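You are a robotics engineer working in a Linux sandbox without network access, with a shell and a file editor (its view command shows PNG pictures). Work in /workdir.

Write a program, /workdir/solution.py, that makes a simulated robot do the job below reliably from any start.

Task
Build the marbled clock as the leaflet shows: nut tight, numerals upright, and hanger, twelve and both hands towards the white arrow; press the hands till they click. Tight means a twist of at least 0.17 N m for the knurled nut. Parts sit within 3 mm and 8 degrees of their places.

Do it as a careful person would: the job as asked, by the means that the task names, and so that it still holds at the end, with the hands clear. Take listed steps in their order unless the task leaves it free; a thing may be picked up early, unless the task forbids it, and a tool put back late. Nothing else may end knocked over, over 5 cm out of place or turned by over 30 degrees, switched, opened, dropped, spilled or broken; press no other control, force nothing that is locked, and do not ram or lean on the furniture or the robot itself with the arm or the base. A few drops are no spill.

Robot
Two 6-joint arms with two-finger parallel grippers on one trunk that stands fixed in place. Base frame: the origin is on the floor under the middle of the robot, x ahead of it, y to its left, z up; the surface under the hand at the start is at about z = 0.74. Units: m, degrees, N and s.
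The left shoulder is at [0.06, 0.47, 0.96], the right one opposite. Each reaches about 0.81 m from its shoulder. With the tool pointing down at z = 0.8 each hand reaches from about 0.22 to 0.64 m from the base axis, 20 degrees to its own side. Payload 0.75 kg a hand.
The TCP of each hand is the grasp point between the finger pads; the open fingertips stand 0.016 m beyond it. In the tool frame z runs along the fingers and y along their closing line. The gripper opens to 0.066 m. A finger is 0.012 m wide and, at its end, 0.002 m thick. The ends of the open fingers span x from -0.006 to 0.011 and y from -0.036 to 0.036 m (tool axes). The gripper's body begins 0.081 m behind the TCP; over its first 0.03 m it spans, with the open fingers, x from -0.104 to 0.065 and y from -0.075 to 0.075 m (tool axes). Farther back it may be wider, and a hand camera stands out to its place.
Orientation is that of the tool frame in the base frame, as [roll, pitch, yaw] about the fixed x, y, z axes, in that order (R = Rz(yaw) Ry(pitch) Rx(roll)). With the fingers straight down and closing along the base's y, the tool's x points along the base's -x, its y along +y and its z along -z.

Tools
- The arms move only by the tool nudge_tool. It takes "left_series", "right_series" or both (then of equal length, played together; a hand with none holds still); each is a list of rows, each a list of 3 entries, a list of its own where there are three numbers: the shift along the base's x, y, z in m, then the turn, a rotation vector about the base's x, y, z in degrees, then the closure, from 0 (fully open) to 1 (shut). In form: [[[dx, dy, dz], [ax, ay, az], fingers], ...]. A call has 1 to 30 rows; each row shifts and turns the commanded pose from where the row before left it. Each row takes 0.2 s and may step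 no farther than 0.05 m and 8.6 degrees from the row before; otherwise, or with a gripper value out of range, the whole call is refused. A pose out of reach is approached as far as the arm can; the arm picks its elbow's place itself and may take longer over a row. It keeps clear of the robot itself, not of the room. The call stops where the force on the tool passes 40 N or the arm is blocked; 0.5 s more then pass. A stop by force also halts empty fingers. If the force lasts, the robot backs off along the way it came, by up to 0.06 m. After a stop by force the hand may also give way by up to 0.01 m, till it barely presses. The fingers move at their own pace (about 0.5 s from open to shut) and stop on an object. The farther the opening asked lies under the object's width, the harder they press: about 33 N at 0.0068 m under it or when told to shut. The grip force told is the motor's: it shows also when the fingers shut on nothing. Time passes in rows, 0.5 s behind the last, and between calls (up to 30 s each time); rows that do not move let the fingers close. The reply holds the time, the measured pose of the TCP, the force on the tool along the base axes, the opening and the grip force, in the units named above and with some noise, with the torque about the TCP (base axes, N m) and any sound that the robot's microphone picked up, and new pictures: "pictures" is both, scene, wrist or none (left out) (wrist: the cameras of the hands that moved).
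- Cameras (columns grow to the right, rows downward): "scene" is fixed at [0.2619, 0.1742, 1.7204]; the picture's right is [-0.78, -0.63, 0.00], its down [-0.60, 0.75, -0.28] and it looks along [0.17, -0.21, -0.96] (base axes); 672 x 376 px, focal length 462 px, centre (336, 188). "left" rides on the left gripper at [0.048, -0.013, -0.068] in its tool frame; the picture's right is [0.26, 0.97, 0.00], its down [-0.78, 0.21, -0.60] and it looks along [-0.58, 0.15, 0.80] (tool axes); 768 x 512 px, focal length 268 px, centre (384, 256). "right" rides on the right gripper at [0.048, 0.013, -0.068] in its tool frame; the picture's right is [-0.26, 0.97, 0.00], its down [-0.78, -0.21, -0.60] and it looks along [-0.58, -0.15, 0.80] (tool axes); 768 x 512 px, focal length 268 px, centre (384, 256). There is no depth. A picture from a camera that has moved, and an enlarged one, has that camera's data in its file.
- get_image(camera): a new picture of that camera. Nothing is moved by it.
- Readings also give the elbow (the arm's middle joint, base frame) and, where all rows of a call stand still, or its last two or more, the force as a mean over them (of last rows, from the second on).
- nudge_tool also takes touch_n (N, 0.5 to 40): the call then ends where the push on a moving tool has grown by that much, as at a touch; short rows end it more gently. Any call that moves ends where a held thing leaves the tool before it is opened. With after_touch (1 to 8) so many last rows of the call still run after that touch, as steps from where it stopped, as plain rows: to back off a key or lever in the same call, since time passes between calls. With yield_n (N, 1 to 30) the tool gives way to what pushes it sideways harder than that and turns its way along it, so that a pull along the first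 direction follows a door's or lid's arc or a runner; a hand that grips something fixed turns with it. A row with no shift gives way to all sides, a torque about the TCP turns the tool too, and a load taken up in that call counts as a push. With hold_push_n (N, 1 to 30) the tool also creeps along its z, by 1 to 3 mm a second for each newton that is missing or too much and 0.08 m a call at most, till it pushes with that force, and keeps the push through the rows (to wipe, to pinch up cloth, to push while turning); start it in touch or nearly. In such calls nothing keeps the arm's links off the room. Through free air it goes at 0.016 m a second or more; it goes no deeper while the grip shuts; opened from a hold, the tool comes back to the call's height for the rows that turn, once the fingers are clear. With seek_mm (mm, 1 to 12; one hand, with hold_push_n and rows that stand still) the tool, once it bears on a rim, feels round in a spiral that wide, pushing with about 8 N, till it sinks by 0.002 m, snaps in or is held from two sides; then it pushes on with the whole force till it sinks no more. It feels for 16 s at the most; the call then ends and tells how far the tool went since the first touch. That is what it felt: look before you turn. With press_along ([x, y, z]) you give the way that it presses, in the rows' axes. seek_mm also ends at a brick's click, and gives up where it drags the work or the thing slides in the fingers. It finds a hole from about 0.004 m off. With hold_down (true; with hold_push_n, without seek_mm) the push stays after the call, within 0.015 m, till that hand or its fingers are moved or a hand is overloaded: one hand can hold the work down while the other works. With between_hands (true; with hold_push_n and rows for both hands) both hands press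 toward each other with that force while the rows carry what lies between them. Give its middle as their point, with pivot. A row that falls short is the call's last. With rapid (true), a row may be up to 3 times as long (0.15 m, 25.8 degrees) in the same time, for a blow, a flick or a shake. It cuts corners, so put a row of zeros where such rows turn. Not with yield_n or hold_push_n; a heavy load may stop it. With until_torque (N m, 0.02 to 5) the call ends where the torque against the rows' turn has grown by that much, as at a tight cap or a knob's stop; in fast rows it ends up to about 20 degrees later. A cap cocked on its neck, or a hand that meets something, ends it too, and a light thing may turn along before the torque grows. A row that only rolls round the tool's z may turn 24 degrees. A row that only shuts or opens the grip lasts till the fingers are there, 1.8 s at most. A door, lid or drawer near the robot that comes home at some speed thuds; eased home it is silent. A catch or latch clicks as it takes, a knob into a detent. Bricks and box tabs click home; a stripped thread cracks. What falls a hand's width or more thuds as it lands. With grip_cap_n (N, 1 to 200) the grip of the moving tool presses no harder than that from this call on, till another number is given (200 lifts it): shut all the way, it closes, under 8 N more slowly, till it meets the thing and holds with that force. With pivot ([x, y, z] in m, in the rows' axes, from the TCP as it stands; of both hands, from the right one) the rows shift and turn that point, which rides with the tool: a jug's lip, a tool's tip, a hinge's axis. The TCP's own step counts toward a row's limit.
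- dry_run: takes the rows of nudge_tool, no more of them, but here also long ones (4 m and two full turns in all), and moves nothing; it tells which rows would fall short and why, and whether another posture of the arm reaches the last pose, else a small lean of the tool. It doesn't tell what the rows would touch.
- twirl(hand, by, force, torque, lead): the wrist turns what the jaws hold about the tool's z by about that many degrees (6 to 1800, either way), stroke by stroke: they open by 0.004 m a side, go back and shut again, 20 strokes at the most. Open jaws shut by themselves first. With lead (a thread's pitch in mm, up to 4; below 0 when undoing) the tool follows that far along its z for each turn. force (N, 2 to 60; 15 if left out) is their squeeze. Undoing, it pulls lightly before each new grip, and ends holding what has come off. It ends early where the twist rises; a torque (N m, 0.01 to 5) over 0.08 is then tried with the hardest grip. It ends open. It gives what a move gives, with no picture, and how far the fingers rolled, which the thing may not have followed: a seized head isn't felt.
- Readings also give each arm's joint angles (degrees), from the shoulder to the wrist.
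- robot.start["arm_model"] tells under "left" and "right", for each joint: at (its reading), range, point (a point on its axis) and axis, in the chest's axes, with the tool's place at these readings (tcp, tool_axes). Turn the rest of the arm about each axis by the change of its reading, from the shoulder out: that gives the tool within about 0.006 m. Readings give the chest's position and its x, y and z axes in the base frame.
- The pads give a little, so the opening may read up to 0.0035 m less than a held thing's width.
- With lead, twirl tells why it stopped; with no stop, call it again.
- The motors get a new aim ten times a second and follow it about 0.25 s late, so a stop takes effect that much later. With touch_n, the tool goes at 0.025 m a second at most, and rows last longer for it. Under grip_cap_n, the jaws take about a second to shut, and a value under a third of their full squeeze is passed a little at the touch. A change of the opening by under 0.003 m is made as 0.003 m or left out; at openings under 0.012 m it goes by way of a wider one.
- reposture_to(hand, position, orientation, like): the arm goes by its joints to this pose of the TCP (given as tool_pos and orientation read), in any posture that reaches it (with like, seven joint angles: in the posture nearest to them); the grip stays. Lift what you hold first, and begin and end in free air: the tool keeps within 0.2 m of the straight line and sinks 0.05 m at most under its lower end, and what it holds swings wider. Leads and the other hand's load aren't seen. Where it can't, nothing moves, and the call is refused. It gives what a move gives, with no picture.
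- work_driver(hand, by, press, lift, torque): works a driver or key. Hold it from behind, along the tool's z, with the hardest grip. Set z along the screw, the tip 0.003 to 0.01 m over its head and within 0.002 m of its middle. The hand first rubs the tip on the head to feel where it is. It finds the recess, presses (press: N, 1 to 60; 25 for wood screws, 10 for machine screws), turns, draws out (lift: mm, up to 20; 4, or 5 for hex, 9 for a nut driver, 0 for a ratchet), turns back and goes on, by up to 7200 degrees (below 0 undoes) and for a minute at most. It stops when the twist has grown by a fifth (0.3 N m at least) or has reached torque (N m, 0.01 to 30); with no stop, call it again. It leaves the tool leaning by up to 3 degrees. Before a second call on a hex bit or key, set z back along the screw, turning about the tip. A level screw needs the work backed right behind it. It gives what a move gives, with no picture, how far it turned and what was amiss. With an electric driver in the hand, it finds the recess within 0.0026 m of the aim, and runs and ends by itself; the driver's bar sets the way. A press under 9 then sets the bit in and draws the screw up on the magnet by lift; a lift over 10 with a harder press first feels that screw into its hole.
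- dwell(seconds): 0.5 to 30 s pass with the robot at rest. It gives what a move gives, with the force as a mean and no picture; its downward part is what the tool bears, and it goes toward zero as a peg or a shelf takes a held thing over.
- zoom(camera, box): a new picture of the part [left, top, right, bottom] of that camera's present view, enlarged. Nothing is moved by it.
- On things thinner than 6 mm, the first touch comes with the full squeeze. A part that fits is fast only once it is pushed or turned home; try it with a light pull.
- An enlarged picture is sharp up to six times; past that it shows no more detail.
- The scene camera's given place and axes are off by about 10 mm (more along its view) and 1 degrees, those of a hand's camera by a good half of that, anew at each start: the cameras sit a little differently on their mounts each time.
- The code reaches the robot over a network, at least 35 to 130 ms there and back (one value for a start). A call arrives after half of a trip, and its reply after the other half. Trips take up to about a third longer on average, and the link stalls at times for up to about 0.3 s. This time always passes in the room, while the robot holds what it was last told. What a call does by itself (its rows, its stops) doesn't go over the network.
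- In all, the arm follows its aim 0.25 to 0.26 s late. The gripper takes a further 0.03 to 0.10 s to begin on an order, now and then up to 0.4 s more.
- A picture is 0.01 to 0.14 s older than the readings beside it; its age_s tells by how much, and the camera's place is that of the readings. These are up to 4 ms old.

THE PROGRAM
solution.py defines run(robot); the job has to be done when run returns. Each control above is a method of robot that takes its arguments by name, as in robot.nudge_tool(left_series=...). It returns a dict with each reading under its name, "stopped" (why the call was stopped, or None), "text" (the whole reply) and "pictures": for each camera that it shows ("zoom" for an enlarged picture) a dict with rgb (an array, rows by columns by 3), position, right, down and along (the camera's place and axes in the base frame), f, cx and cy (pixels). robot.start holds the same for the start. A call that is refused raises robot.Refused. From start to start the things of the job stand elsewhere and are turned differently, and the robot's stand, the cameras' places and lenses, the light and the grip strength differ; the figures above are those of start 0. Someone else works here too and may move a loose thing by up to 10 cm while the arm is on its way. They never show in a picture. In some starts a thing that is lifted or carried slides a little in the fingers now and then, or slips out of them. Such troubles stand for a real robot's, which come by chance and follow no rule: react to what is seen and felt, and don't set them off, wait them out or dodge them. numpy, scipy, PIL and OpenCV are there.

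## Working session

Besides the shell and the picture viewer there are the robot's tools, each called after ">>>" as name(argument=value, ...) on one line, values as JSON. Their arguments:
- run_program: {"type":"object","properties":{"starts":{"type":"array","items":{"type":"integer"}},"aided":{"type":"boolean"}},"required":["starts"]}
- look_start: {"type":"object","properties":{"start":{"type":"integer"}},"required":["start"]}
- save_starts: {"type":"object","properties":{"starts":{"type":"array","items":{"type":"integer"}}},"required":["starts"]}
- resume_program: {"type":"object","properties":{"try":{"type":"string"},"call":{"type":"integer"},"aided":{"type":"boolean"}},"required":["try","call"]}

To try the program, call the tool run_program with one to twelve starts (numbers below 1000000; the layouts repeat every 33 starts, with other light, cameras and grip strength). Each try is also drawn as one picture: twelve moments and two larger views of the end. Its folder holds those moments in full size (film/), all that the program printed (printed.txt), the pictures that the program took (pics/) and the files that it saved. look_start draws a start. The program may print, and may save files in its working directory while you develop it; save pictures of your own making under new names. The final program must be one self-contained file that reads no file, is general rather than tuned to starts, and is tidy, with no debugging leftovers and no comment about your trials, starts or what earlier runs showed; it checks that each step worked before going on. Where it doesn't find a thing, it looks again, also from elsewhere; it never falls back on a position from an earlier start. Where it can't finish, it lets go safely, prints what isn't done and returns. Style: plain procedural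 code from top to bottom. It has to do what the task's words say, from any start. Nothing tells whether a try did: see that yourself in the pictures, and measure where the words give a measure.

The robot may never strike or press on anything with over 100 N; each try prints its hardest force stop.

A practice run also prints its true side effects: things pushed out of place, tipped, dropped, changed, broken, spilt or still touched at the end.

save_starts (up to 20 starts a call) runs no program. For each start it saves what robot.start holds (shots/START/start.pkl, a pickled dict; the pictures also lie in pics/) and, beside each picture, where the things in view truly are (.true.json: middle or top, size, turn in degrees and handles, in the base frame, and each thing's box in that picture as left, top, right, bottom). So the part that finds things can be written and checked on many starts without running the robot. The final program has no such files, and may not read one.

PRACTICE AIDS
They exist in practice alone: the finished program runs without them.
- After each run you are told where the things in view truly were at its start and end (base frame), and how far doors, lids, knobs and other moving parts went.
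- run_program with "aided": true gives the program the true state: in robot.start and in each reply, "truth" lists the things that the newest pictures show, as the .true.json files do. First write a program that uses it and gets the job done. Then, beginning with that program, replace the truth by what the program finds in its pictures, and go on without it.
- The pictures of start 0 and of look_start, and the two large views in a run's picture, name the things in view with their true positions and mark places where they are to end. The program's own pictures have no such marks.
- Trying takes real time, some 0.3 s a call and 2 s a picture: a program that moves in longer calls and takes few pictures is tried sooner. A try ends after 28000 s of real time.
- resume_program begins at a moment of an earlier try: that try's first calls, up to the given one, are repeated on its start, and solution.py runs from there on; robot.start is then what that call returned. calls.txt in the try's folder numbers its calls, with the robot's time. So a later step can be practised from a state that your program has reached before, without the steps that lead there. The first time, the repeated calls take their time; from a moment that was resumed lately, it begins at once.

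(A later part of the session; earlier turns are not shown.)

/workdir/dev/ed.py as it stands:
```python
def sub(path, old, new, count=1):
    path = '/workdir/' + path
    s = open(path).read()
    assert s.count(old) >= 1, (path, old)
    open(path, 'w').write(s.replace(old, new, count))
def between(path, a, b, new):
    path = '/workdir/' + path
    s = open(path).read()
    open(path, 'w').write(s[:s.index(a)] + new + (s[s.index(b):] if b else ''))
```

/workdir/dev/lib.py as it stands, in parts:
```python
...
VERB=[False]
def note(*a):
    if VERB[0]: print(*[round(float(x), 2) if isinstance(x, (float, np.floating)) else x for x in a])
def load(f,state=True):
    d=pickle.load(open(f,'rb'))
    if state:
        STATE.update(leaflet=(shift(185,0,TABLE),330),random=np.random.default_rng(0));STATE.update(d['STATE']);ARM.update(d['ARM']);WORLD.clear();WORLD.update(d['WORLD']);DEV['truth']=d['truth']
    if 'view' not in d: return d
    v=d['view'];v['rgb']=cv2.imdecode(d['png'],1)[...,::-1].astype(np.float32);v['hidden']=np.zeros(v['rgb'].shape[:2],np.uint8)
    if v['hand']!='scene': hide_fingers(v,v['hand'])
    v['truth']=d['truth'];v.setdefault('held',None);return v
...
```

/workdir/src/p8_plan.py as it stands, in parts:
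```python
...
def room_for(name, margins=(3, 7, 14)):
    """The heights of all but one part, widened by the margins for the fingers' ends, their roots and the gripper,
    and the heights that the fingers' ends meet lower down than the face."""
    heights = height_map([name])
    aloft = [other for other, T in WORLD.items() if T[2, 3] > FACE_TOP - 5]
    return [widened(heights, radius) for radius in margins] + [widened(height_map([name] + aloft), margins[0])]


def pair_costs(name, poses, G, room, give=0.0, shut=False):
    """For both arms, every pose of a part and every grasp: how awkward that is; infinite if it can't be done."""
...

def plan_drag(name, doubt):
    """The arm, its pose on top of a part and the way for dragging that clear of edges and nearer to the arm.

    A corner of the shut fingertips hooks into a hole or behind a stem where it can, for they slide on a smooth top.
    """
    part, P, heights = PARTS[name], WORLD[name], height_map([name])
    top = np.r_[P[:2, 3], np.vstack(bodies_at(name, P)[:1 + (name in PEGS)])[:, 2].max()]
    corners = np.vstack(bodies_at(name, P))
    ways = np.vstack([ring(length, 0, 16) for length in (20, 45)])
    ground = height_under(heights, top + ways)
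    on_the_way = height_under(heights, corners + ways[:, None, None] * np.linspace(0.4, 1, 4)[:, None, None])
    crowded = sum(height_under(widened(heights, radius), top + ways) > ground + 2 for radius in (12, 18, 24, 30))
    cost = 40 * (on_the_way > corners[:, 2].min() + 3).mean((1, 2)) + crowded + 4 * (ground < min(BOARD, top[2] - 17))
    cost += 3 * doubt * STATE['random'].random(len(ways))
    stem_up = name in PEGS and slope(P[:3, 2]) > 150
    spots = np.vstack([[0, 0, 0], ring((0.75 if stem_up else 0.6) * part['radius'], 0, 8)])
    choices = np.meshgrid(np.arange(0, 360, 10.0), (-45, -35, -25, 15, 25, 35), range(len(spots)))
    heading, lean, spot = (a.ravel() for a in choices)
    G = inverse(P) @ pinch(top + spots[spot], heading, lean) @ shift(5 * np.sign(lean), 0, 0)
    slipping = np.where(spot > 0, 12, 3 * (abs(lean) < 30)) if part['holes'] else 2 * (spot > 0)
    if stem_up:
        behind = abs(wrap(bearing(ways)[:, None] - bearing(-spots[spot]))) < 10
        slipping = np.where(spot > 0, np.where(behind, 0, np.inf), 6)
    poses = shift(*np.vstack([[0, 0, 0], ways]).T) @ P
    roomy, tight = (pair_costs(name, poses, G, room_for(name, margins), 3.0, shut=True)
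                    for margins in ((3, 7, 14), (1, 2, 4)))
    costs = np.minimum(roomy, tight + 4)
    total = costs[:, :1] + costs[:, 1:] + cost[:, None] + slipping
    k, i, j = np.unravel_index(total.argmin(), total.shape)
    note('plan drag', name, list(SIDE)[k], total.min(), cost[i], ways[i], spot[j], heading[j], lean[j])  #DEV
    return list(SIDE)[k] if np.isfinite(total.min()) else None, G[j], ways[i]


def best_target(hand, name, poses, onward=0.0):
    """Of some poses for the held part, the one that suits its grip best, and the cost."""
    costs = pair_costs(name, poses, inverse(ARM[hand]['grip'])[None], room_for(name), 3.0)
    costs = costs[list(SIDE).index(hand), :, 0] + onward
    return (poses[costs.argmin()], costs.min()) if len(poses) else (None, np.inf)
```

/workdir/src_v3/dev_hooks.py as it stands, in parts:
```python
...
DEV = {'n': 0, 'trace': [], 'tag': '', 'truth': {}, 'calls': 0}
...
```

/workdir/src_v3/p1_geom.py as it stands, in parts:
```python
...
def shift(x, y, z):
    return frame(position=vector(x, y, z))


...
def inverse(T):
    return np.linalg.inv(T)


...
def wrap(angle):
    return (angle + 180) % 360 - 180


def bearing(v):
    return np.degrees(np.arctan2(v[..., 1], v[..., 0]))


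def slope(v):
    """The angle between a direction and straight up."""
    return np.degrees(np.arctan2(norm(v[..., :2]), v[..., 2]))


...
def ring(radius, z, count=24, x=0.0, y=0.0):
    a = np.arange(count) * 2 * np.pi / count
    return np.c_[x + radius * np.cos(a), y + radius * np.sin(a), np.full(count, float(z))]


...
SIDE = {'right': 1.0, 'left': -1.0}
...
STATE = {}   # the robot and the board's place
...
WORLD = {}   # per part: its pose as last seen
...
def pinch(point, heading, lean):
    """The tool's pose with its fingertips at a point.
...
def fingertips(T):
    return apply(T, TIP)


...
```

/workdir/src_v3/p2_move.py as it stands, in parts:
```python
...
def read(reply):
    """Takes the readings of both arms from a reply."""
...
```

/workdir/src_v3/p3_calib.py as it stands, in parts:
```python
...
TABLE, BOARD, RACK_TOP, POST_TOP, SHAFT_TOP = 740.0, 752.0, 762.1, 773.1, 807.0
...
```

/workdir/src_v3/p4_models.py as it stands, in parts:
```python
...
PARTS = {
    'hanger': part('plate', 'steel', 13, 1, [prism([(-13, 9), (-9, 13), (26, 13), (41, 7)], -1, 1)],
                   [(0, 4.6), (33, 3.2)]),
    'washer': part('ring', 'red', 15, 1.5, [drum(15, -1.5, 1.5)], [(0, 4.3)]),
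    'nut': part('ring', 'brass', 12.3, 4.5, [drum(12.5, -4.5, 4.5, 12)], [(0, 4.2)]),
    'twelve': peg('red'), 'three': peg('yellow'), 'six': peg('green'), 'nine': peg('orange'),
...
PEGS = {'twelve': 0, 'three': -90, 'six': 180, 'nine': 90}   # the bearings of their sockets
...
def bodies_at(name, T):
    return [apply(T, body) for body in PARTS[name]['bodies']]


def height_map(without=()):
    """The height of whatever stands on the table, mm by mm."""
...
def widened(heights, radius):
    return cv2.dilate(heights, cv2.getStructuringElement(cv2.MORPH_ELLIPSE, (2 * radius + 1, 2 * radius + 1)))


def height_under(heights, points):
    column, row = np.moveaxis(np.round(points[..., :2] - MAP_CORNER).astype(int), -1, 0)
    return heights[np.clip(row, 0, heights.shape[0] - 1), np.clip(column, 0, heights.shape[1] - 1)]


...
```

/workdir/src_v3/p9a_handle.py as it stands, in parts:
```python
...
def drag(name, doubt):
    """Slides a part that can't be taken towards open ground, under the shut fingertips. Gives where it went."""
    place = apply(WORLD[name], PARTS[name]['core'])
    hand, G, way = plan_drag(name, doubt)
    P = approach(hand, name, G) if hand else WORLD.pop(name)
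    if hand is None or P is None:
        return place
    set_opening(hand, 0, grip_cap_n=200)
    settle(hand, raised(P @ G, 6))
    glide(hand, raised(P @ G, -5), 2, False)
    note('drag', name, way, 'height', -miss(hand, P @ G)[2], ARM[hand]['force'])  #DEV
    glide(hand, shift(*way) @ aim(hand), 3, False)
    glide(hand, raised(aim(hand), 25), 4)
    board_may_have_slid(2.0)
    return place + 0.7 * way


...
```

>>> run_program(starts=[1322,1326,1327,1329,3032,3039], aided=true)

```text
start 1322: the program ran to its end; ended at 632 s after 339 calls; force stops 0; side effects: none; picture: runs/064_start1322/film.png
truly, at the start (base frame, m): clock hanger middle [0.555, -0.085, 0.761], turned -90.0 degrees; rubber washer middle [0.555, -0.15, 0.761], turned 90.0 degrees; marbled clock face middle [0.45, 0.255, 0.786], turned -65.0 degrees; numeral twelve peg middle [0.422, 0.133, 0.76], turned 144.0 degrees; numeral three peg middle [0.444, -0.028, 0.76], turned -34.0 degrees; numeral six peg middle [0.541, -0.233, 0.76], turned 112.0 degrees; numeral nine peg middle [0.365, -0.117, 0.76], turned -4.0 degrees; knurled nut middle [0.324, -0.054, 0.756], turned 29.0 degrees; hour hand middle [0.427, -0.194, 0.756], turned -24.0 degrees; minute hand middle [0.63, -0.164, 0.745], turned -8.0 degrees; clock movement middle [0.45, 0.05, 0.78], turned -90.0 degrees; green lesson board middle [0.45, 0.05, 0.761], turned -90.0 degrees; thick pin middle [0.374, 0.435, 0.774], turned 90.0 degrees; thin pin middle [0.336, 0.435, 0.774], turned 90.0 degrees; thick pin middle [0.415, 0.436, 0.774], turned 90.0 degrees; folded paint shirt middle [0.43, -0.385, 0.771], turned -89.0 degrees
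truly, at the end (base frame, m): clock hanger middle [0.555, -0.085, 0.761], turned -90.0 degrees; rubber washer middle [0.555, -0.15, 0.761], turned 90.0 degrees; marbled clock face middle [0.45, 0.255, 0.786], turned -65.0 degrees; numeral twelve peg middle [0.428, 0.131, 0.76], turned -179.0 degrees; numeral three peg middle [0.441, -0.035, 0.76], turned -20.0 degrees; numeral six peg middle [0.547, -0.231, 0.76], turned 102.0 degrees; numeral nine peg middle [0.363, -0.116, 0.76], turned -6.0 degrees; knurled nut middle [0.349, -0.067, 0.756], turned 31.0 degrees; hour hand middle [0.428, -0.191, 0.756], turned -26.0 degrees; minute hand middle [0.666, -0.192, 0.745], turned 10.0 degrees; thin pin middle [0.416, 0.475, 0.774], turned 90.0 degrees; thin pin middle [0.455, 0.476, 0.774], turned 90.0 degrees; thick pin middle [0.335, 0.474, 0.774], turned 90.0 degrees; thin pin middle [0.336, 0.435, 0.774], turned 90.0 degrees; thick pin middle [0.374, 0.435, 0.774], turned 90.0 degrees; thick pin middle [0.415, 0.436, 0.774], turned 90.0 degrees
Not done: the parts are on, but the twelve does not point the way of the arrow.

start 1326: the program ran to its end; ended at 578 s after 336 calls; force stops 0; side effects: none; picture: runs/064_start1326/film.png
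truly, at the start (base frame, m): clock hanger middle [0.555, -0.085, 0.761], turned -90.0 degrees; rubber washer middle [0.555, -0.15, 0.761], turned 90.0 degrees; marbled clock face middle [0.45, 0.255, 0.786], turned -65.0 degrees; numeral twelve peg middle [0.368, 0.064, 0.76], turned -75.0 degrees; numeral three peg middle [0.312, 0.169, 0.76], turned -139.0 degrees; numeral six peg middle [0.577, 0.041, 0.76], turned 154.0 degrees; numeral nine peg middle [0.335, -0.043, 0.76], turned -83.0 degrees; knurled nut middle [0.387, -0.133, 0.756], turned 135.0 degrees; hour hand middle [0.617, 0.119, 0.747], turned -91.0 degrees; minute hand middle [0.421, -0.052, 0.757], turned 99.0 degrees; clock movement middle [0.45, 0.05, 0.78], turned -90.0 degrees; green lesson board middle [0.45, 0.05, 0.761], turned -90.0 degrees; thin pin middle [0.336, 0.435, 0.774], turned 90.0 degrees; thick pin middle [0.374, 0.436, 0.774], turned 90.0 degrees; thick pin middle [0.415, 0.436, 0.774], turned 90.0 degrees; thin pin middle [0.416, 0.475, 0.774], turned 90.0 degrees
truly, at the end (base frame, m): clock hanger middle [0.555, -0.085, 0.761], turned -90.0 degrees; rubber washer middle [0.555, -0.15, 0.761], turned 90.0 degrees; marbled clock face middle [0.45, 0.255, 0.786], turned -65.0 degrees; numeral twelve peg middle [0.366, 0.057, 0.761], turned -63.0 degrees; numeral three peg middle [0.316, 0.165, 0.76], turned -120.0 degrees; numeral six peg middle [0.572, 0.044, 0.76], turned 153.0 degrees; numeral nine peg middle [0.327, -0.042, 0.76], turned -89.0 degrees; knurled nut middle [0.415, -0.141, 0.756], turned 133.0 degrees; hour hand middle [0.638, 0.134, 0.744], turned -163.0 degrees; minute hand middle [0.419, -0.052, 0.757], turned 99.0 degrees; thin pin middle [0.455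, 0.476, 0.774], turned 90.0 degrees; thick pin middle [0.335, 0.474, 0.774], turned 90.0 degrees; thin pin middle [0.336, 0.435, 0.774], turned 90.0 degrees; thick pin middle [0.374, 0.436, 0.774], turned 90.0 degrees; thick pin middle [0.415, 0.436, 0.774], turned 90.0 degrees; guide peg middle [0.374, 0.475, 0.765], turned 90.0 degrees
Not done: the parts are on, but the twelve does not point the way of the arrow.

start 1327: the program ran to its end; ended at 588 s after 333 calls; force stops 0; side effects: none; picture: runs/064_start1327/film.png
truly, at the start (base frame, m): clock hanger middle [0.555, -0.135, 0.761], turned -90.0 degrees; rubber washer middle [0.555, -0.2, 0.761], turned 90.0 degrees; marbled clock face middle [0.45, 0.205, 0.786], turned -65.0 degrees; numeral twelve peg middle [0.327, -0.268, 0.76], turned -71.0 degrees; numeral three peg middle [0.385, 0.021, 0.76], turned -5.0 degrees; numeral six peg middle [0.52, -0.048, 0.76], turned -19.0 degrees; numeral nine peg middle [0.44, 0.099, 0.76], turned -62.0 degrees; knurled nut middle [0.559, 0.042, 0.756], turned -52.0 degrees; hour hand middle [0.341, 0.104, 0.756], turned 65.0 degrees; minute hand middle [0.626, -0.21, 0.746], turned -92.0 degrees; clock movement middle [0.45, 0.0, 0.78], turned -90.0 degrees; thin pin middle [0.336, 0.385, 0.774], turned 90.0 degrees; thick pin middle [0.374, 0.385, 0.774], turned 90.0 degrees; green lesson board middle [0.45, 0.0, 0.761], turned -90.0 degrees; thick pin middle [0.415, 0.386, 0.774], turned 90.0 degrees; thick pin middle [0.335, 0.424, 0.774], turned 90.0 degrees
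truly, at the end (base frame, m): clock hanger middle [0.555, -0.135, 0.761], turned -90.0 degrees; rubber washer middle [0.555, -0.2, 0.761], turned 90.0 degrees; marbled clock face middle [0.45, 0.205, 0.786], turned -65.0 degrees; numeral twelve peg middle [0.326, -0.261, 0.76], turned -87.0 degrees; numeral three peg middle [0.379, 0.022, 0.76], turned -13.0 degrees; numeral six peg middle [0.526, -0.05, 0.76], turned -25.0 degrees; numeral nine peg middle [0.445, 0.093, 0.76], turned -38.0 degrees; knurled nut middle [0.561, 0.054, 0.756], turned -50.0 degrees; hour hand middle [0.327, 0.093, 0.756], turned 59.0 degrees; minute hand middle [0.624, -0.215, 0.746], turned -89.0 degrees; thin pin middle [0.336, 0.385, 0.774], turned 90.0 degrees; thick pin middle [0.374, 0.385, 0.774], turned 90.0 degrees; thick pin middle [0.415, 0.386, 0.774], turned 90.0 degrees; folded paint shirt middle [0.43, -0.435, 0.771], turned -89.0 degrees; pin block middle [0.395, 0.405, 0.753], turned -90.0 degrees; folded paint shirt middle [0.44, -0.431, 0.75], turned -91.0 degrees
Not done: the parts are on, but the twelve does not point the way of the arrow.

start 1329: the program ran to its end; ended at 623 s after 344 calls; force stops 0; side effects: none; picture: runs/064_start1329/film.png
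truly, at the start (base frame, m): clock hanger middle [0.555, -0.085, 0.761], turned -90.0 degrees; rubber washer middle [0.555, -0.15, 0.761], turned 90.0 degrees; marbled clock face middle [0.45, 0.255, 0.786], turned -65.0 degrees; numeral twelve peg middle [0.536, 0.159, 0.76], turned 123.0 degrees; numeral three peg middle [0.649, 0.069, 0.748], turned 177.0 degrees; numeral six peg middle [0.397, -0.086, 0.76], turned 81.0 degrees; hour hand middle [0.31, -0.003, 0.756], turned 92.0 degrees; minute hand middle [0.543, 0.017, 0.757], turned -133.0 degrees; clock movement middle [0.45, 0.05, 0.78], turned -90.0 degrees; green lesson board middle [0.45, 0.05, 0.761], turned -90.0 degrees; thin pin middle [0.336, 0.435, 0.774], turned 90.0 degrees; thick pin middle [0.374, 0.435, 0.774], turned 90.0 degrees; thick pin middle [0.415, 0.436, 0.774], turned 90.0 degrees; thick pin middle [0.335, 0.474, 0.774], turned 90.0 degrees; thin pin middle [0.416, 0.475, 0.774], turned 90.0 degrees; pin block middle [0.395, 0.455, 0.753], turned -90.0 degrees
truly, at the end (base frame, m): clock hanger middle [0.555, -0.085, 0.761], turned -90.0 degrees; rubber washer middle [0.555, -0.15, 0.761], turned 90.0 degrees; marbled clock face middle [0.45, 0.255, 0.786], turned -65.0 degrees; numeral twelve peg middle [0.538, 0.154, 0.76], turned 105.0 degrees; numeral three peg middle [0.635, 0.047, 0.748], turned 167.0 degrees; numeral six peg middle [0.402, -0.087, 0.76], turned 81.0 degrees; numeral nine peg middle [0.305, -0.185, 0.76], turned -43.0 degrees; knurled nut middle [0.616, -0.033, 0.752], turned -32.0 degrees; hour hand middle [0.329, -0.016, 0.759], turned -176.0 degrees; minute hand middle [0.553, 0.092, 0.757], turned -121.0 degrees; pin block middle [0.395, 0.455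, 0.753], turned -90.0 degrees; folded paint shirt middle [0.43, -0.385, 0.771], turned -89.0 degrees; folded paint shirt middle [0.44, -0.381, 0.75], turned -91.0 degrees; clamp knob middle [0.535, 0.455, 0.749], turned 90.0 degrees; comb bar middle [0.525, 0.73, 0.826], turned -90.0 degrees; comb handle middle [0.332, 0.73, 0.772], turned -90.0 degrees
Not done: the parts are on, but the twelve does not point the way of the arrow.

start 3032: the program ran to its end; ended at 628 s after 343 calls; force stops 0; side effects: none; picture: runs/064_start3032/film.png
truly, at the start (base frame, m): clock hanger middle [0.505, -0.135, 0.761], turned -90.0 degrees; rubber washer middle [0.505, -0.2, 0.761], turned 90.0 degrees; marbled clock face middle [0.4, 0.205, 0.786], turned -65.0 degrees; numeral twelve peg middle [0.592, -0.266, 0.748], turned -176.0 degrees; numeral three peg middle [0.609, -0.063, 0.748], turned -111.0 degrees; numeral six peg middle [0.365, -0.062, 0.76], turned 175.0 degrees; numeral nine peg middle [0.448, -0.067, 0.76], turned -27.0 degrees; knurled nut middle [0.315, -0.078, 0.756], turned -135.0 degrees; hour hand middle [0.374, -0.207, 0.756], turned -44.0 degrees; minute hand middle [0.455, 0.093, 0.757], turned 7.0 degrees; clock movement middle [0.4, 0.0, 0.78], turned -90.0 degrees; green lesson board middle [0.4, 0.0, 0.761], turned -90.0 degrees; thick pin middle [0.365, 0.386, 0.774], turned 90.0 degrees; thick pin middle [0.324, 0.386, 0.774], turned 90.0 degrees; thin pin middle [0.286, 0.385, 0.774], turned 90.0 degrees; thin pin middle [0.366, 0.425, 0.774], turned 90.0 degrees
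truly, at the end (base frame, m): clock hanger middle [0.505, -0.135, 0.761], turned -90.0 degrees; rubber washer middle [0.505, -0.2, 0.761], turned 90.0 degrees; marbled clock face middle [0.4, 0.205, 0.786], turned -65.0 degrees; numeral twelve peg middle [0.595, -0.263, 0.748], turned 178.0 degrees; numeral three peg middle [0.588, -0.032, 0.748], turned -114.0 degrees; numeral six peg middle [0.365, -0.068, 0.76], turned -170.0 degrees; numeral nine peg middle [0.446, -0.072, 0.76], turned -21.0 degrees; knurled nut middle [0.306, -0.061, 0.756], turned -134.0 degrees; hour hand middle [0.38, -0.193, 0.756], turned -47.0 degrees; minute hand middle [0.454, 0.092, 0.757], turned 7.0 degrees; thin pin middle [0.405, 0.426, 0.774], turned 90.0 degrees; thin pin middle [0.366, 0.425, 0.774], turned 90.0 degrees; folded paint shirt middle [0.38, -0.435, 0.771], turned -89.0 degrees; thick pin middle [0.365, 0.386, 0.774], turned 90.0 degrees; guide peg middle [0.324, 0.425, 0.765], turned 90.0 degrees; thick pin middle [0.285, 0.424, 0.774], turned 90.0 degrees
Not done: the parts are on, but the twelve does not point the way of the arrow.

start 3039: the program ran to its end; ended at 621 s after 346 calls; force stops 0; side effects: none; picture: runs/064_start3039/film.png
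truly, at the start (base frame, m): clock hanger middle [0.555, -0.085, 0.761], turned -90.0 degrees; rubber washer middle [0.555, -0.15, 0.761], turned 90.0 degrees; marbled clock face middle [0.45, 0.255, 0.786], turned -65.0 degrees; numeral twelve peg middle [0.563, 0.052, 0.76], turned 19.0 degrees; numeral three peg middle [0.564, 0.126, 0.76], turned 31.0 degrees; numeral six peg middle [0.594, -0.026, 0.76], turned -48.0 degrees; numeral nine peg middle [0.502, -0.158, 0.76], turned 88.0 degrees; knurled nut middle [0.363, 0.023, 0.756], turned 11.0 degrees; hour hand middle [0.305, -0.003, 0.756], turned 176.0 degrees; minute hand middle [0.308, 0.08, 0.757], turned -129.0 degrees; clock movement middle [0.45, 0.05, 0.78], turned -90.0 degrees; green lesson board middle [0.45, 0.05, 0.761], turned -90.0 degrees; thin pin middle [0.336, 0.435, 0.774], turned 90.0 degrees; thick pin middle [0.374, 0.435, 0.774], turned 90.0 degrees; thick pin middle [0.415, 0.436, 0.774], turned 90.0 degrees; thin pin middle [0.416, 0.475, 0.774], turned 90.0 degrees
truly, at the end (base frame, m): clock hanger middle [0.555, -0.085, 0.761], turned -90.0 degrees; rubber washer middle [0.555, -0.15, 0.761], turned 90.0 degrees; marbled clock face middle [0.45, 0.255, 0.786], turned -65.0 degrees; numeral twelve peg middle [0.559, 0.058, 0.76], turned 38.0 degrees; numeral three peg middle [0.561, 0.132, 0.76], turned 19.0 degrees; numeral six peg middle [0.589, -0.021, 0.76], turned -35.0 degrees; numeral nine peg middle [0.503, -0.164, 0.76], turned 101.0 degrees; knurled nut middle [0.369, 0.025, 0.756], turned 15.0 degrees; hour hand middle [0.321, -0.02, 0.756], turned 177.0 degrees; minute hand middle [0.309, 0.079, 0.757], turned -129.0 degrees; thin pin middle [0.416, 0.475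, 0.774], turned 90.0 degrees; thin pin middle [0.455, 0.476, 0.774], turned 90.0 degrees; thick pin middle [0.335, 0.474, 0.774], turned 90.0 degrees; thin pin middle [0.336, 0.435, 0.774], turned 90.0 degrees; thick pin middle [0.374, 0.435, 0.774], turned 90.0 degrees; thick pin middle [0.415, 0.436, 0.774], turned 90.0 degrees
Not done: the parts are on, but the twelve does not point the way of the arrow.
```

```bash
cd /workdir && for r in runs/064_*; do echo $r; grep "DRAGGED\|REPLY" $r/notes.txt | cut -c8-150; done
```

```text
runs/064_start1322
DRAGGED twelve [-28.  83. 764.] tilt 0 wanted [20.  0.] went [10. -0. -1.] tilt 51
DRAGGED twelve [-17.  83. 763.] tilt 51 wanted [45.  0.] went [-2. -2. -1.] tilt 42
DRAGGED six [  91. -283.  764.] tilt 0 wanted [20.  0.] went [ 9.  3. -1.] tilt 42
DRAGGED six [ 100. -280.  762.] tilt 42 wanted [42. 17.] went [ 0. -0.  0.] tilt 42
DRAGGED three [ -6. -78. 764.] tilt 0 wanted [20.  0.] went [ 7. -4. -1.] tilt 42
DRAGGED three [  1. -82. 762.] tilt 42 wanted [-42. -17.] went [-11.  -5.   0.] tilt 42
DRAGGED nine [ -85. -167.  764.] tilt 0 wanted [20.  0.] went [ 7. -0. -1.] tilt 42
DRAGGED nine [ -78. -167.  762.] tilt 42 wanted [-45.   0.] went [-8.  1.  1.] tilt 0
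DRAGGED nut [-126. -104.  757.] tilt 0 wanted [20.  0.] went [14.  3. -0.] tilt 0
DRAGGED nut [-111. -101.  757.] tilt 0 wanted [ 14. -14.] went [ 10. -15.  -0.] tilt 0
DRAGGED minute [ 183. -193.  745.] tilt 180 wanted [ 17. -42.] went [ 16. -41.  -0.] tilt 180
DRAGGED minute [ 200. -233.  745.] tilt 180 wanted [14. 14.] went [12. 12.  0.] tilt 180
DRAGGED hour [ -28. -255.  756.] tilt 0 wanted [ 0. 20.] went [ 1. 17.  0.] tilt 0
DRAGGED hour [ -27. -238.  756.] tilt 0 wanted [ -0. -20.] went [ -1. -15.  -0.] tilt 0
runs/064_start1326
DRAGGED twelve [-82.  14. 764.] tilt 0 wanted [-8. 18.] went [-2.  8. -1.] tilt 42
DRAGGED twelve [-84.  22. 762.] tilt 42 wanted [-17. -42.] went [ -1. -18.   1.] tilt 50
DRAGGED six [127.  -9. 764.] tilt 0 wanted [-18.   8.] went [-7.  4. -1.] tilt 42
DRAGGED six [120.  -5. 762.] tilt 42 wanted [-42.  17.] went [-0. -0. -0.] tilt 42
DRAGGED three [-138.  119.  764.] tilt 0 wanted [20.  0.] went [ 9. -2. -1.] tilt 50
DRAGGED three [-129.  117.  763.] tilt 50 wanted [  8. -18.] went [-3. -3. -1.] tilt 42
DRAGGED nine [-115.  -93.  764.] tilt 0 wanted [20.  0.] went [ 7.  1. -1.] tilt 42
DRAGGED nine [-108.  -92.  762.] tilt 42 wanted [-45.   0.] went [-17.  -0.   0.] tilt 42
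DRAGGED nut [ -63. -183.  757.] tilt 0 wanted [20.  0.] went [16.  3.  0.] tilt 0
DRAGGED nut [ -47. -180.  757.] tilt 0 wanted [ 14. -14.] went [ 12. -11.  -0.] tilt 0
DRAGGED minute [ -8. -99. 757.] tilt 0 wanted [18.  8.] went [ 0. -0.  0.] tilt 0
DRAGGED minute [ -8. -99. 757.] tilt 0 wanted [-45.   0.] went [-3. -0. -0.] tilt 0
DRAGGED hour [167.  58. 750.] tilt 90 wanted [18.  8.] went [11.  2. -6.] tilt 180
DRAGGED hour [178.  60. 744.] tilt 180 wanted [14. 14.] went [14. 12. -0.] tilt 180
runs/064_start1327
DRAGGED twelve [-123. -268.  763.] tilt 0 wanted [20.  0.] went [ 8.  3. -1.] tilt 42
DRAGGED twelve [-115. -265.  762.] tilt 42 wanted [-17.  42.] went [-10.   7.  -0.] tilt 42
DRAGGED six [ 70. -48. 764.] tilt 0 wanted [-17. -42.] went [-2. -8. -1.] tilt 42
DRAGGED six [ 68. -56. 763.] tilt 42 wanted [18. -8.] went [11.  5. -0.] tilt 42
DRAGGED three [-65.  21. 764.] tilt 0 wanted [-18.   8.] went [-8.  1. -1.] tilt 42
DRAGGED three [-73.  23. 762.] tilt 42 wanted [-32.  32.] went [-0.  0.  0.] tilt 42
DRAGGED nine [-10.  99. 764.] tilt 0 wanted [-18.  -8.] went [-7. -5. -1.] tilt 42
DRAGGED nine [-17.  94. 762.] tilt 42 wanted [45.  0.] went [14. -3. -0.] tilt 42
DRAGGED nut [109.  42. 757.] tilt 0 wanted [-14.  14.] went [-13.  10.   0.] tilt 0
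DRAGGED nut [ 97.  52. 757.] tilt 0 wanted [18.  8.] went [15.  2.  0.] tilt 0
DRAGGED minute [ 177. -190.  748.] tilt 78 wanted [ 14. -14.] went [-2. -1.  1.] tilt 81
DRAGGED minute [ 176. -190.  749.] tilt 81 wanted [ 17. -42.] went [-2. -4.  0.] tilt 82
DRAGGED hour [-98.  99. 756.] tilt 0 wanted [-18.   8.] went [-16.   6.  -0.] tilt 0
DRAGGED hour [-113.  106.  756.] tilt 0 wanted [  0. -20.] went [  1. -19.   0.] tilt 0
runs/064_start1329
DRAGGED twelve [ 86. 109. 763.] tilt 0 wanted [20.  0.] went [ 8.  4. -1.] tilt 42
DRAGGED twelve [ 94. 113. 762.] tilt 42 wanted [-17. -42.] went [ -5. -11.   0.] tilt 42
DRAGGED six [ -53. -136.  763.] tilt 0 wanted [20.  0.] went [ 7. -1. -1.] tilt 42
DRAGGED six [ -46. -137.  762.] tilt 42 wanted [18. -8.] went [-0.  0. -0.] tilt 42
DRAGGED three [199.  20. 745.] tilt 180 wanted [-14. -14.] went [-13.  -5.  -0.] tilt 180
DRAGGED three [186.  15. 745.] tilt 180 wanted [  0. -20.] went [ -1. -18.   0.] tilt 180
DRAGGED nine [-151. -239.  763.] tilt 52 wanted [20.  0.] went [ 1. -0.  0.] tilt 0
DRAGGED nine [-150. -239.  764.] tilt 0 wanted [ 8. 18.] went [ 7.  6. -1.] tilt 42
DRAGGED nut [166. -82. 752.] tilt 50 wanted [ 32. -32.] went [ 0. -0. -0.] tilt 49
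DRAGGED nut [166. -82. 752.] tilt 49 wanted [ 17. -42.] went [ 0. -0. -0.] tilt 48
DRAGGED minute [ 78. -19. 757.] tilt 0 wanted [0. 0.] went [ 8. 72.  0.] tilt 0
DRAGGED minute [ 86.  53. 758.] tilt 0 wanted [  8. -18.] went [-1.  1. -0.] tilt 0
DRAGGED hour [-128.  -53.  756.] tilt 0 wanted [20.  0.] went [18.  1. -0.] tilt 0
DRAGGED hour [-110.  -52.  756.] tilt 0 wanted [  0. -20.] went [  0. -13.   4.] tilt 90
runs/064_start3032
DRAGGED twelve [ 192. -267.  745.] tilt 180 wanted [ 0. 20.] went [ 1. 15.  0.] tilt 180
DRAGGED twelve [ 193. -252.  745.] tilt 180 wanted [ 32. -32.] went [  2. -12.   0.] tilt 180
DRAGGED six [-35. -62. 763.] tilt 0 wanted [  8. -18.] went [ 0. -9. -1.] tilt 42
DRAGGED six [-35. -71. 763.] tilt 42 wanted [18. -8.] went [ 1.  0. -0.] tilt 42
DRAGGED three [209. -63. 745.] tilt 180 wanted [-14.  14.] went [-8. 14.  0.] tilt 180
DRAGGED three [201. -49. 745.] tilt 180 wanted [-14.  14.] went [-13.  17.  -0.] tilt 180
DRAGGED nine [ 48. -67. 764.] tilt 0 wanted [ -8. -18.] went [-3. -8. -1.] tilt 42
DRAGGED nine [ 45. -75. 762.] tilt 42 wanted [-14. -14.] went [ 0. -0.  0.] tilt 42
DRAGGED nut [-85. -78. 757.] tilt 0 wanted [ 0. 20.] went [ 5. 15.  0.] tilt 0
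DRAGGED nut [-79. -63. 757.] tilt 0 wanted [-20.   0.] went [-15.   2.  -0.] tilt 0
DRAGGED minute [ 57.  72. 757.] tilt 0 wanted [20.  0.] went [ 0.  0. -0.] tilt 0
DRAGGED minute [ 57.  72. 757.] tilt 0 wanted [42. 17.] went [-1. -1.  0.] tilt 0
DRAGGED hour [ -34. -216.  756.] tilt 0 wanted [ 8. 18.] went [ 5. 15. -0.] tilt 0
DRAGGED hour [ -28. -201.  756.] tilt 0 wanted [ -0. -20.] went [-0. -1.  0.] tilt 0
runs/064_start3039
DRAGGED twelve [113.   2. 764.] tilt 0 wanted [-14. -14.] went [-8. -3. -1.] tilt 42
DRAGGED twelve [105.  -1. 762.] tilt 42 wanted [-17.  42.] went [ 3. 11.  0.] tilt 42
DRAGGED six [144. -76. 764.] tilt 0 wanted [-45.   0.] went [-10.   2.  -1.] tilt 50
DRAGGED six [134. -73. 763.] tilt 50 wanted [-42.  17.] went [ 3.  4. -1.] tilt 42
DRAGGED three [114.  76. 764.] tilt 0 wanted [ 0. 20.] went [-3.  8. -1.] tilt 42
DRAGGED three [111.  84. 762.] tilt 42 wanted [-32.  32.] went [ 0. -0.  0.] tilt 43
DRAGGED nine [  52. -208.  764.] tilt 0 wanted [ 17. -42.] went [ 1. -9. -1.] tilt 41
DRAGGED nine [  53. -217.  762.] tilt 41 wanted [ 32. -32.] went [ 0.  0. -0.] tilt 42
DRAGGED nut [-87. -27. 757.] tilt 0 wanted [  0. -20.] went [ -1. -15.   0.] tilt 0
DRAGGED nut [-88. -41. 757.] tilt 0 wanted [ 8. 18.] went [ 7. 17. -0.] tilt 0
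DRAGGED minute [-158.   43.  757.] tilt 0 wanted [20.  0.] went [-0. -0.  0.] tilt 0
DRAGGED minute [-158.   43.  757.] tilt 0 wanted [  8. -18.] went [ 0. -0.  0.] tilt 0
DRAGGED hour [-144.  -41.  756.] tilt 0 wanted [20.  0.] went [16.  1.  0.] tilt 0
DRAGGED hour [-128.  -39.  756.] tilt 0 wanted [  0. -20.] went [ -1. -18.  -0.] tilt 0
```

```bash
cd /workdir && python3 - <<'E'
import sys;sys.path.insert(0,'dev')
from ed import *
between('src/p8_plan.py','def plan_drag(','def best_target(','''def plan_drag(name, doubt):
    """The arm, its pose at a part and the way for dragging that clear of edges and nearer to the arm.

    A corner of the shut fingertips hooks into a hole or pushes from behind; on a smooth top it tends to slide.
    """
    part, P, heights = PARTS[name], WORLD[name], height_map([name])
    top = np.r_[P[:2, 3], np.vstack(bodies_at(name, P)[:1 + (name in PEGS)])[:, 2].max()]
    corners = np.vstack(bodies_at(name, P))
    ways = np.vstack([ring(length, 0, 16) for length in (20, 45)])
    ground = height_under(heights, top + ways)
    on_the_way = height_under(heights, corners + ways[:, None, None] * np.linspace(0.4, 1, 4)[:, None, None])
    crowded = sum(height_under(widened(heights, radius), top + ways) > ground + 2 for radius in (12, 18, 24, 30))
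    cost = 40 * (on_the_way > corners[:, 2].min() + 3).mean((1, 2)) + crowded + 4 * (ground < min(BOARD, top[2] - 17))
    cost += 3 * doubt * STATE['random'].random(len(ways))
    stem_up = name in PEGS and P[2, 2] < -0.9
    hole_up = name not in PEGS and (abs(P[2, 2]) if part['holes'] else -P[2, 2]) > 0.9
    beside = ring(8, 0, 8) if stem_up else ring(part['radius'] + 5, corners[:, 2].min() + 7 - top[2], 8)
    spots = np.vstack([[0, 0, 0], ring(0.6 * part['radius'], 0, 6), beside])
    choices = np.meshgrid(np.arange(0, 360, 10.0), (-45, -35, -25, 15, 25, 35), range(len(spots)))
    heading, lean, spot = (a.ravel() for a in choices)
    G = inverse(P) @ pinch(top + spots[spot], heading, lean) @ shift(5 * np.sign(lean), 0, 0)
    behind = abs(wrap(bearing(ways)[:, None] - bearing(-spots[spot]))) < 10
    behind &= np.isfinite(pair_costs(name, P[None], G, room_for(None, (1, 2, 4)), 1.0, shut=True)).any(0)
    on_top = np.where(spot > 0, 16, 3 * (abs(lean) < 30) if hole_up else 12)
    slipping = np.where(spot > 6, np.where(behind, 3, np.inf), on_top)
    poses = shift(*np.vstack([[0, 0, 0], ways]).T) @ P
    roomy, tight = (pair_costs(name, poses, G, room_for(name, margins), 3.0, shut=True)
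                    for margins in ((3, 7, 14), (1, 2, 4)))
    costs = np.minimum(roomy, tight + 4)
    total = costs[:, :1] + costs[:, 1:] + cost[:, None] + slipping
    k, i, j = np.unravel_index(total.argmin(), total.shape)
    note('plan drag', name, list(SIDE)[k], total.min(), cost[i], ways[i], spot[j], heading[j], lean[j])  #DEV
    return list(SIDE)[k] if np.isfinite(total.min()) else None, G[j], ways[i]


''')
sub('src/p9a_handle.py','"""Slides a part that can\'t be taken towards open ground, under the shut fingertips. Gives where it went."""','"""Slides a part that can\'t be taken towards open ground, with the shut fingertips. Gives where it went."""')
E
cat > /tmp/c3.py <<'E'
exec(open('/workdir/dev/lib.py').read())
import time,resource
C=pickle.load(open('/tmp/mc_0.pkl','rb'))+pickle.load(open('/tmp/mc_1.pkl','rb'))
load('/workdir/runs/062_start3032/cp_corner.pkl');P=WORLD['twelve']
C+=[('/workdir/runs/062_start3032/cp_corner.pkl','twelve',shift(*d)@P) for d in ((0,-1,0),(0,-4,0),(4,0,0),(10,0,0),(20,0,0),(0,10,0))]
load('/workdir/runs/064_start3039/cp_found.pkl')
C+=[('/workdir/runs/064_start3039/cp_found.pkl',n,WORLD[n]) for n in ('minute','twelve','hour')]
VERB[0]=True
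for f,name,T in C[int(sys.argv[1])::2]:
    load(f);WORLD[name]=T;t=time.time()
    print(T[:3,3].round(),'tilt %d'%slope(T[:3,2]),end=' ');plan_drag(name,0);last=time.time()-t
print('time',last,'MB',resource.getrusage(0).ru_maxrss/1e3)
E
export OMP_NUM_THREADS=1 OPENBLAS_NUM_THREADS=1; (python3 /tmp/c3.py 0 > /tmp/m0.txt 2>&1 & python3 /tmp/c3.py 1 > /tmp/m1.txt 2>&1; wait); cat /tmp/m0.txt /tmp/m1.txt
```

```text
[187. -30. 752.] tilt 49 plan drag nut left 35.68 6.0 [ 0. 20.  0.] 3 140.0 -45
[182.  24. 750.] tilt 89 plan drag hour left 19.64 5.0 [ 14.14 -14.14   0.  ] 10 120.0 -45
[-178.  199.  744.] tilt 0 plan drag hour left 0.5 0.0 [-14.14 -14.14   0.  ] 0 140.0 35
[190.  -1. 750.] tilt 89 plan drag hour left 26.28 7.95 [ 14.14 -14.14   0.  ] 10 140.0 -45
[221. -66. 752.] tilt 0 plan drag six right inf 28.94 [20.  0.  0.] 0 0.0 -45
[ 229. -221.  746.] tilt 179 plan drag minute right 1.52 0.0 [-18.48  -7.65   0.  ] 0 10.0 35
[-179.  182.  744.] tilt 0 plan drag hour left 0.5 0.0 [-17.22 -41.57   0.  ] 0 140.0 35
[ 205. -304.  752.] tilt 0 plan drag six right 12.5 0.0 [-14.14  14.14   0.  ] 0 330.0 35
[ 234. -304.  744.] tilt 179 plan drag twelve right 7.5 0.0 [-20.   0.   0.] 7 330.0 35
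[ 244. -300.  744.] tilt 179 plan drag twelve right 13.06 0.0 [-20.   0.   0.] 7 350.0 25
[ 234. -290.  744.] tilt 179 plan drag twelve right 5.06 0.0 [-14.14  14.14   0.  ] 14 350.0 25
[113.   2. 764.] tilt 0 plan drag twelve left 4.63 0.0 [-31.82 -31.82   0.  ] 8 300.0 25
time 6.5952582359313965 MB 651.344
[205. -58. 752.] tilt 0 plan drag six right inf 22.65 [20.  0.  0.] 0 0.0 -45
[104.  12. 757.] tilt 0 plan drag nut left 1.48 0.0 [17.22 41.57  0.  ] 0 290.0 35
[ 251. -190.  746.] tilt 179 plan drag minute right 16.18 0.0 [-18.48  -7.65   0.  ] 0 210.0 -45
[211. -49. 752.] tilt 0 plan drag six right inf 15.73 [20.  0.  0.] 0 0.0 -45
[176. -64. 745.] tilt 0 plan drag nut left 9.69 2.0 [ 7.65 18.48  0.  ] 0 300.0 35
[105.  -1. 757.] tilt 0 plan drag nut right 3.89 0.0 [ -0. -45.   0.] 0 70.0 35
[ 234. -243.  746.] tilt 179 plan drag minute right 5.31 0.0 [-18.48   7.65   0.  ] 0 10.0 35
[ 234. -301.  744.] tilt 179 plan drag twelve right 7.5 0.0 [ 0. 20.  0.] 13 330.0 35
[ 238. -300.  744.] tilt 179 plan drag twelve right 7.5 0.0 [-14.14  14.14   0.  ] 14 330.0 35
[ 254. -300.  744.] tilt 179 plan drag twelve right 18.06 0.0 [-14.14  14.14   0.  ] 0 350.0 25
[-158.   43.  757.] tilt 0 plan drag minute left 3.06 0.0 [20.  0.  0.] 11 80.0 15
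[-144.  -41.  756.] tilt 0 plan drag hour right 0.5 0.0 [14.14 14.14  0.  ] 0 130.0 35
time 7.195525169372559 MB 649.4
```

```bash
cd /workdir && python3 - <<'E'
import sys;sys.path.insert(0,'dev')
from ed import *
sub('src/p8_plan.py','''    roomy, tight = (pair_costs(name, poses, G, room_for(name, margins), 3.0, shut=True)
                    for margins in ((3, 7, 14), (1, 2, 4)))
    costs = np.minimum(roomy, tight + 4)
''','''    rooms = room_for(name), room_for(name, (1, 2, 4))
    roomy, tight = (np.hstack([pair_costs(name, T[None], G, room, 3.0, shut=True) for T in poses]) for room in rooms)
    costs = np.minimum(roomy, tight + 4)
''')
E
export OMP_NUM_THREADS=1 OPENBLAS_NUM_THREADS=1; cp /tmp/m0.txt /tmp/m0_old.txt; cp /tmp/m1.txt /tmp/m1_old.txt; (python3 /tmp/c3.py 0 > /tmp/m0.txt 2>&1 & python3 /tmp/c3.py 1 > /tmp/m1.txt 2>&1; wait); diff /tmp/m0.txt /tmp/m0_old.txt; diff /tmp/m1.txt /tmp/m1_old.txt; ./final.sh; md5sum solution.py; diff solution.py final_v3.txt; grep -n "DEV\|note(\|pickle\|open(" solution.py; cp solution.py final_v4.txt; rm -rf src_v4; cp -r src src_v4
```

```text
13c13
< time 3.113131046295166 MB 157.012
---
> time 6.5952582359313965 MB 651.344
13c13
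< time 3.767256736755371 MB 157.024
---
> time 7.195525169372559 MB 649.4
unused top-level: []
undefined top z
undefined top xs
undefined top ys
undefined top x
undefined top y
undefined top i
undefined top p
undefined top a
undefined top name
key never indexed: _series; key never indexed: black; key never indexed: brass; key never indexed: green; key never indexed: hanger; key never indexed: hour; key never indexed: left; key never indexed: minute; key never indexed: nine; key never indexed: orange; key never indexed: peg; key never indexed: plate; key never indexed: pointer; key never indexed: red; key never indexed: ring; key never indexed: six; key never indexed: three; key never indexed: twelve; key never indexed: washer; key never indexed: wood; key never indexed: yellow; 
2327 lines
cb5833b7e6e39258796908cdbb171b3a  solution.py
1487d1486
< NARROW = (2, 3, 5)   # margins for where the usual ones leave no room
1674d1672
<         choices.append((*first_grasp(name, G, rest + 40, room_for(name, NARROW), doubt, give=3), True, S, onward))
1684c1682
<     """The arm, its pose at a part and the way for dragging that clear of edges and nearer to the arm.
---
>     """The arm, its pose on top of a part and the way for dragging that clear of edges and nearer to the arm.
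1686c1684
<     A corner of the shut fingertips hooks into a hole or pushes from behind; on a smooth top it tends to slide.
---
>     A corner of the shut fingertips hooks into the part's hole where it can, for they slide on a smooth top.
1697,1700c1695
<     stem_up = name in PEGS and P[2, 2] < -0.9
<     hole_up = name not in PEGS and (abs(P[2, 2]) if part['holes'] else -P[2, 2]) > 0.9
<     beside = ring(8, 0, 8) if stem_up else ring(part['radius'] + 5, corners[:, 2].min() + 7 - top[2], 8)
<     spots = np.vstack([[0, 0, 0], ring(0.6 * part['radius'], 0, 6), beside])
---
>     spots = np.vstack([[0, 0, 0], ring(0.6 * part['radius'], 0, 6)])
1704,1707c1699
<     behind = abs(wrap(bearing(ways)[:, None] - bearing(-spots[spot]))) < 10
<     behind &= np.isfinite(pair_costs(name, P[None], G, room_for(None, (1, 2, 4)), 1.0, shut=True)).any(0)
<     on_top = np.where(spot > 0, 16, 3 * (abs(lean) < 30) if hole_up else 12)
<     slipping = np.where(spot > 6, np.where(behind, 3, np.inf), on_top)
---
>     slipping = np.where(spot > 0, 12, 3 * (abs(lean) < 30)) if part['holes'] else 2 * (spot > 0)
1709,1710c1701,1702
<     rooms = room_for(name), room_for(name, (1, 2, 4))
<     roomy, tight = (np.hstack([pair_costs(name, T[None], G, room, 3.0, shut=True) for T in poses]) for room in rooms)
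---
>     roomy, tight = (pair_costs(name, poses, G, room_for(name, margins), 3.0, shut=True)
>                     for margins in ((3, 7, 14), (1, 2, 4)))
1817c1809
<     """Slides a part that can't be taken towards open ground, with the shut fingertips. Gives where it went."""
---
>     """Slides a part that can't be taken towards open ground, under the shut fingertips. Gives where it went."""
```

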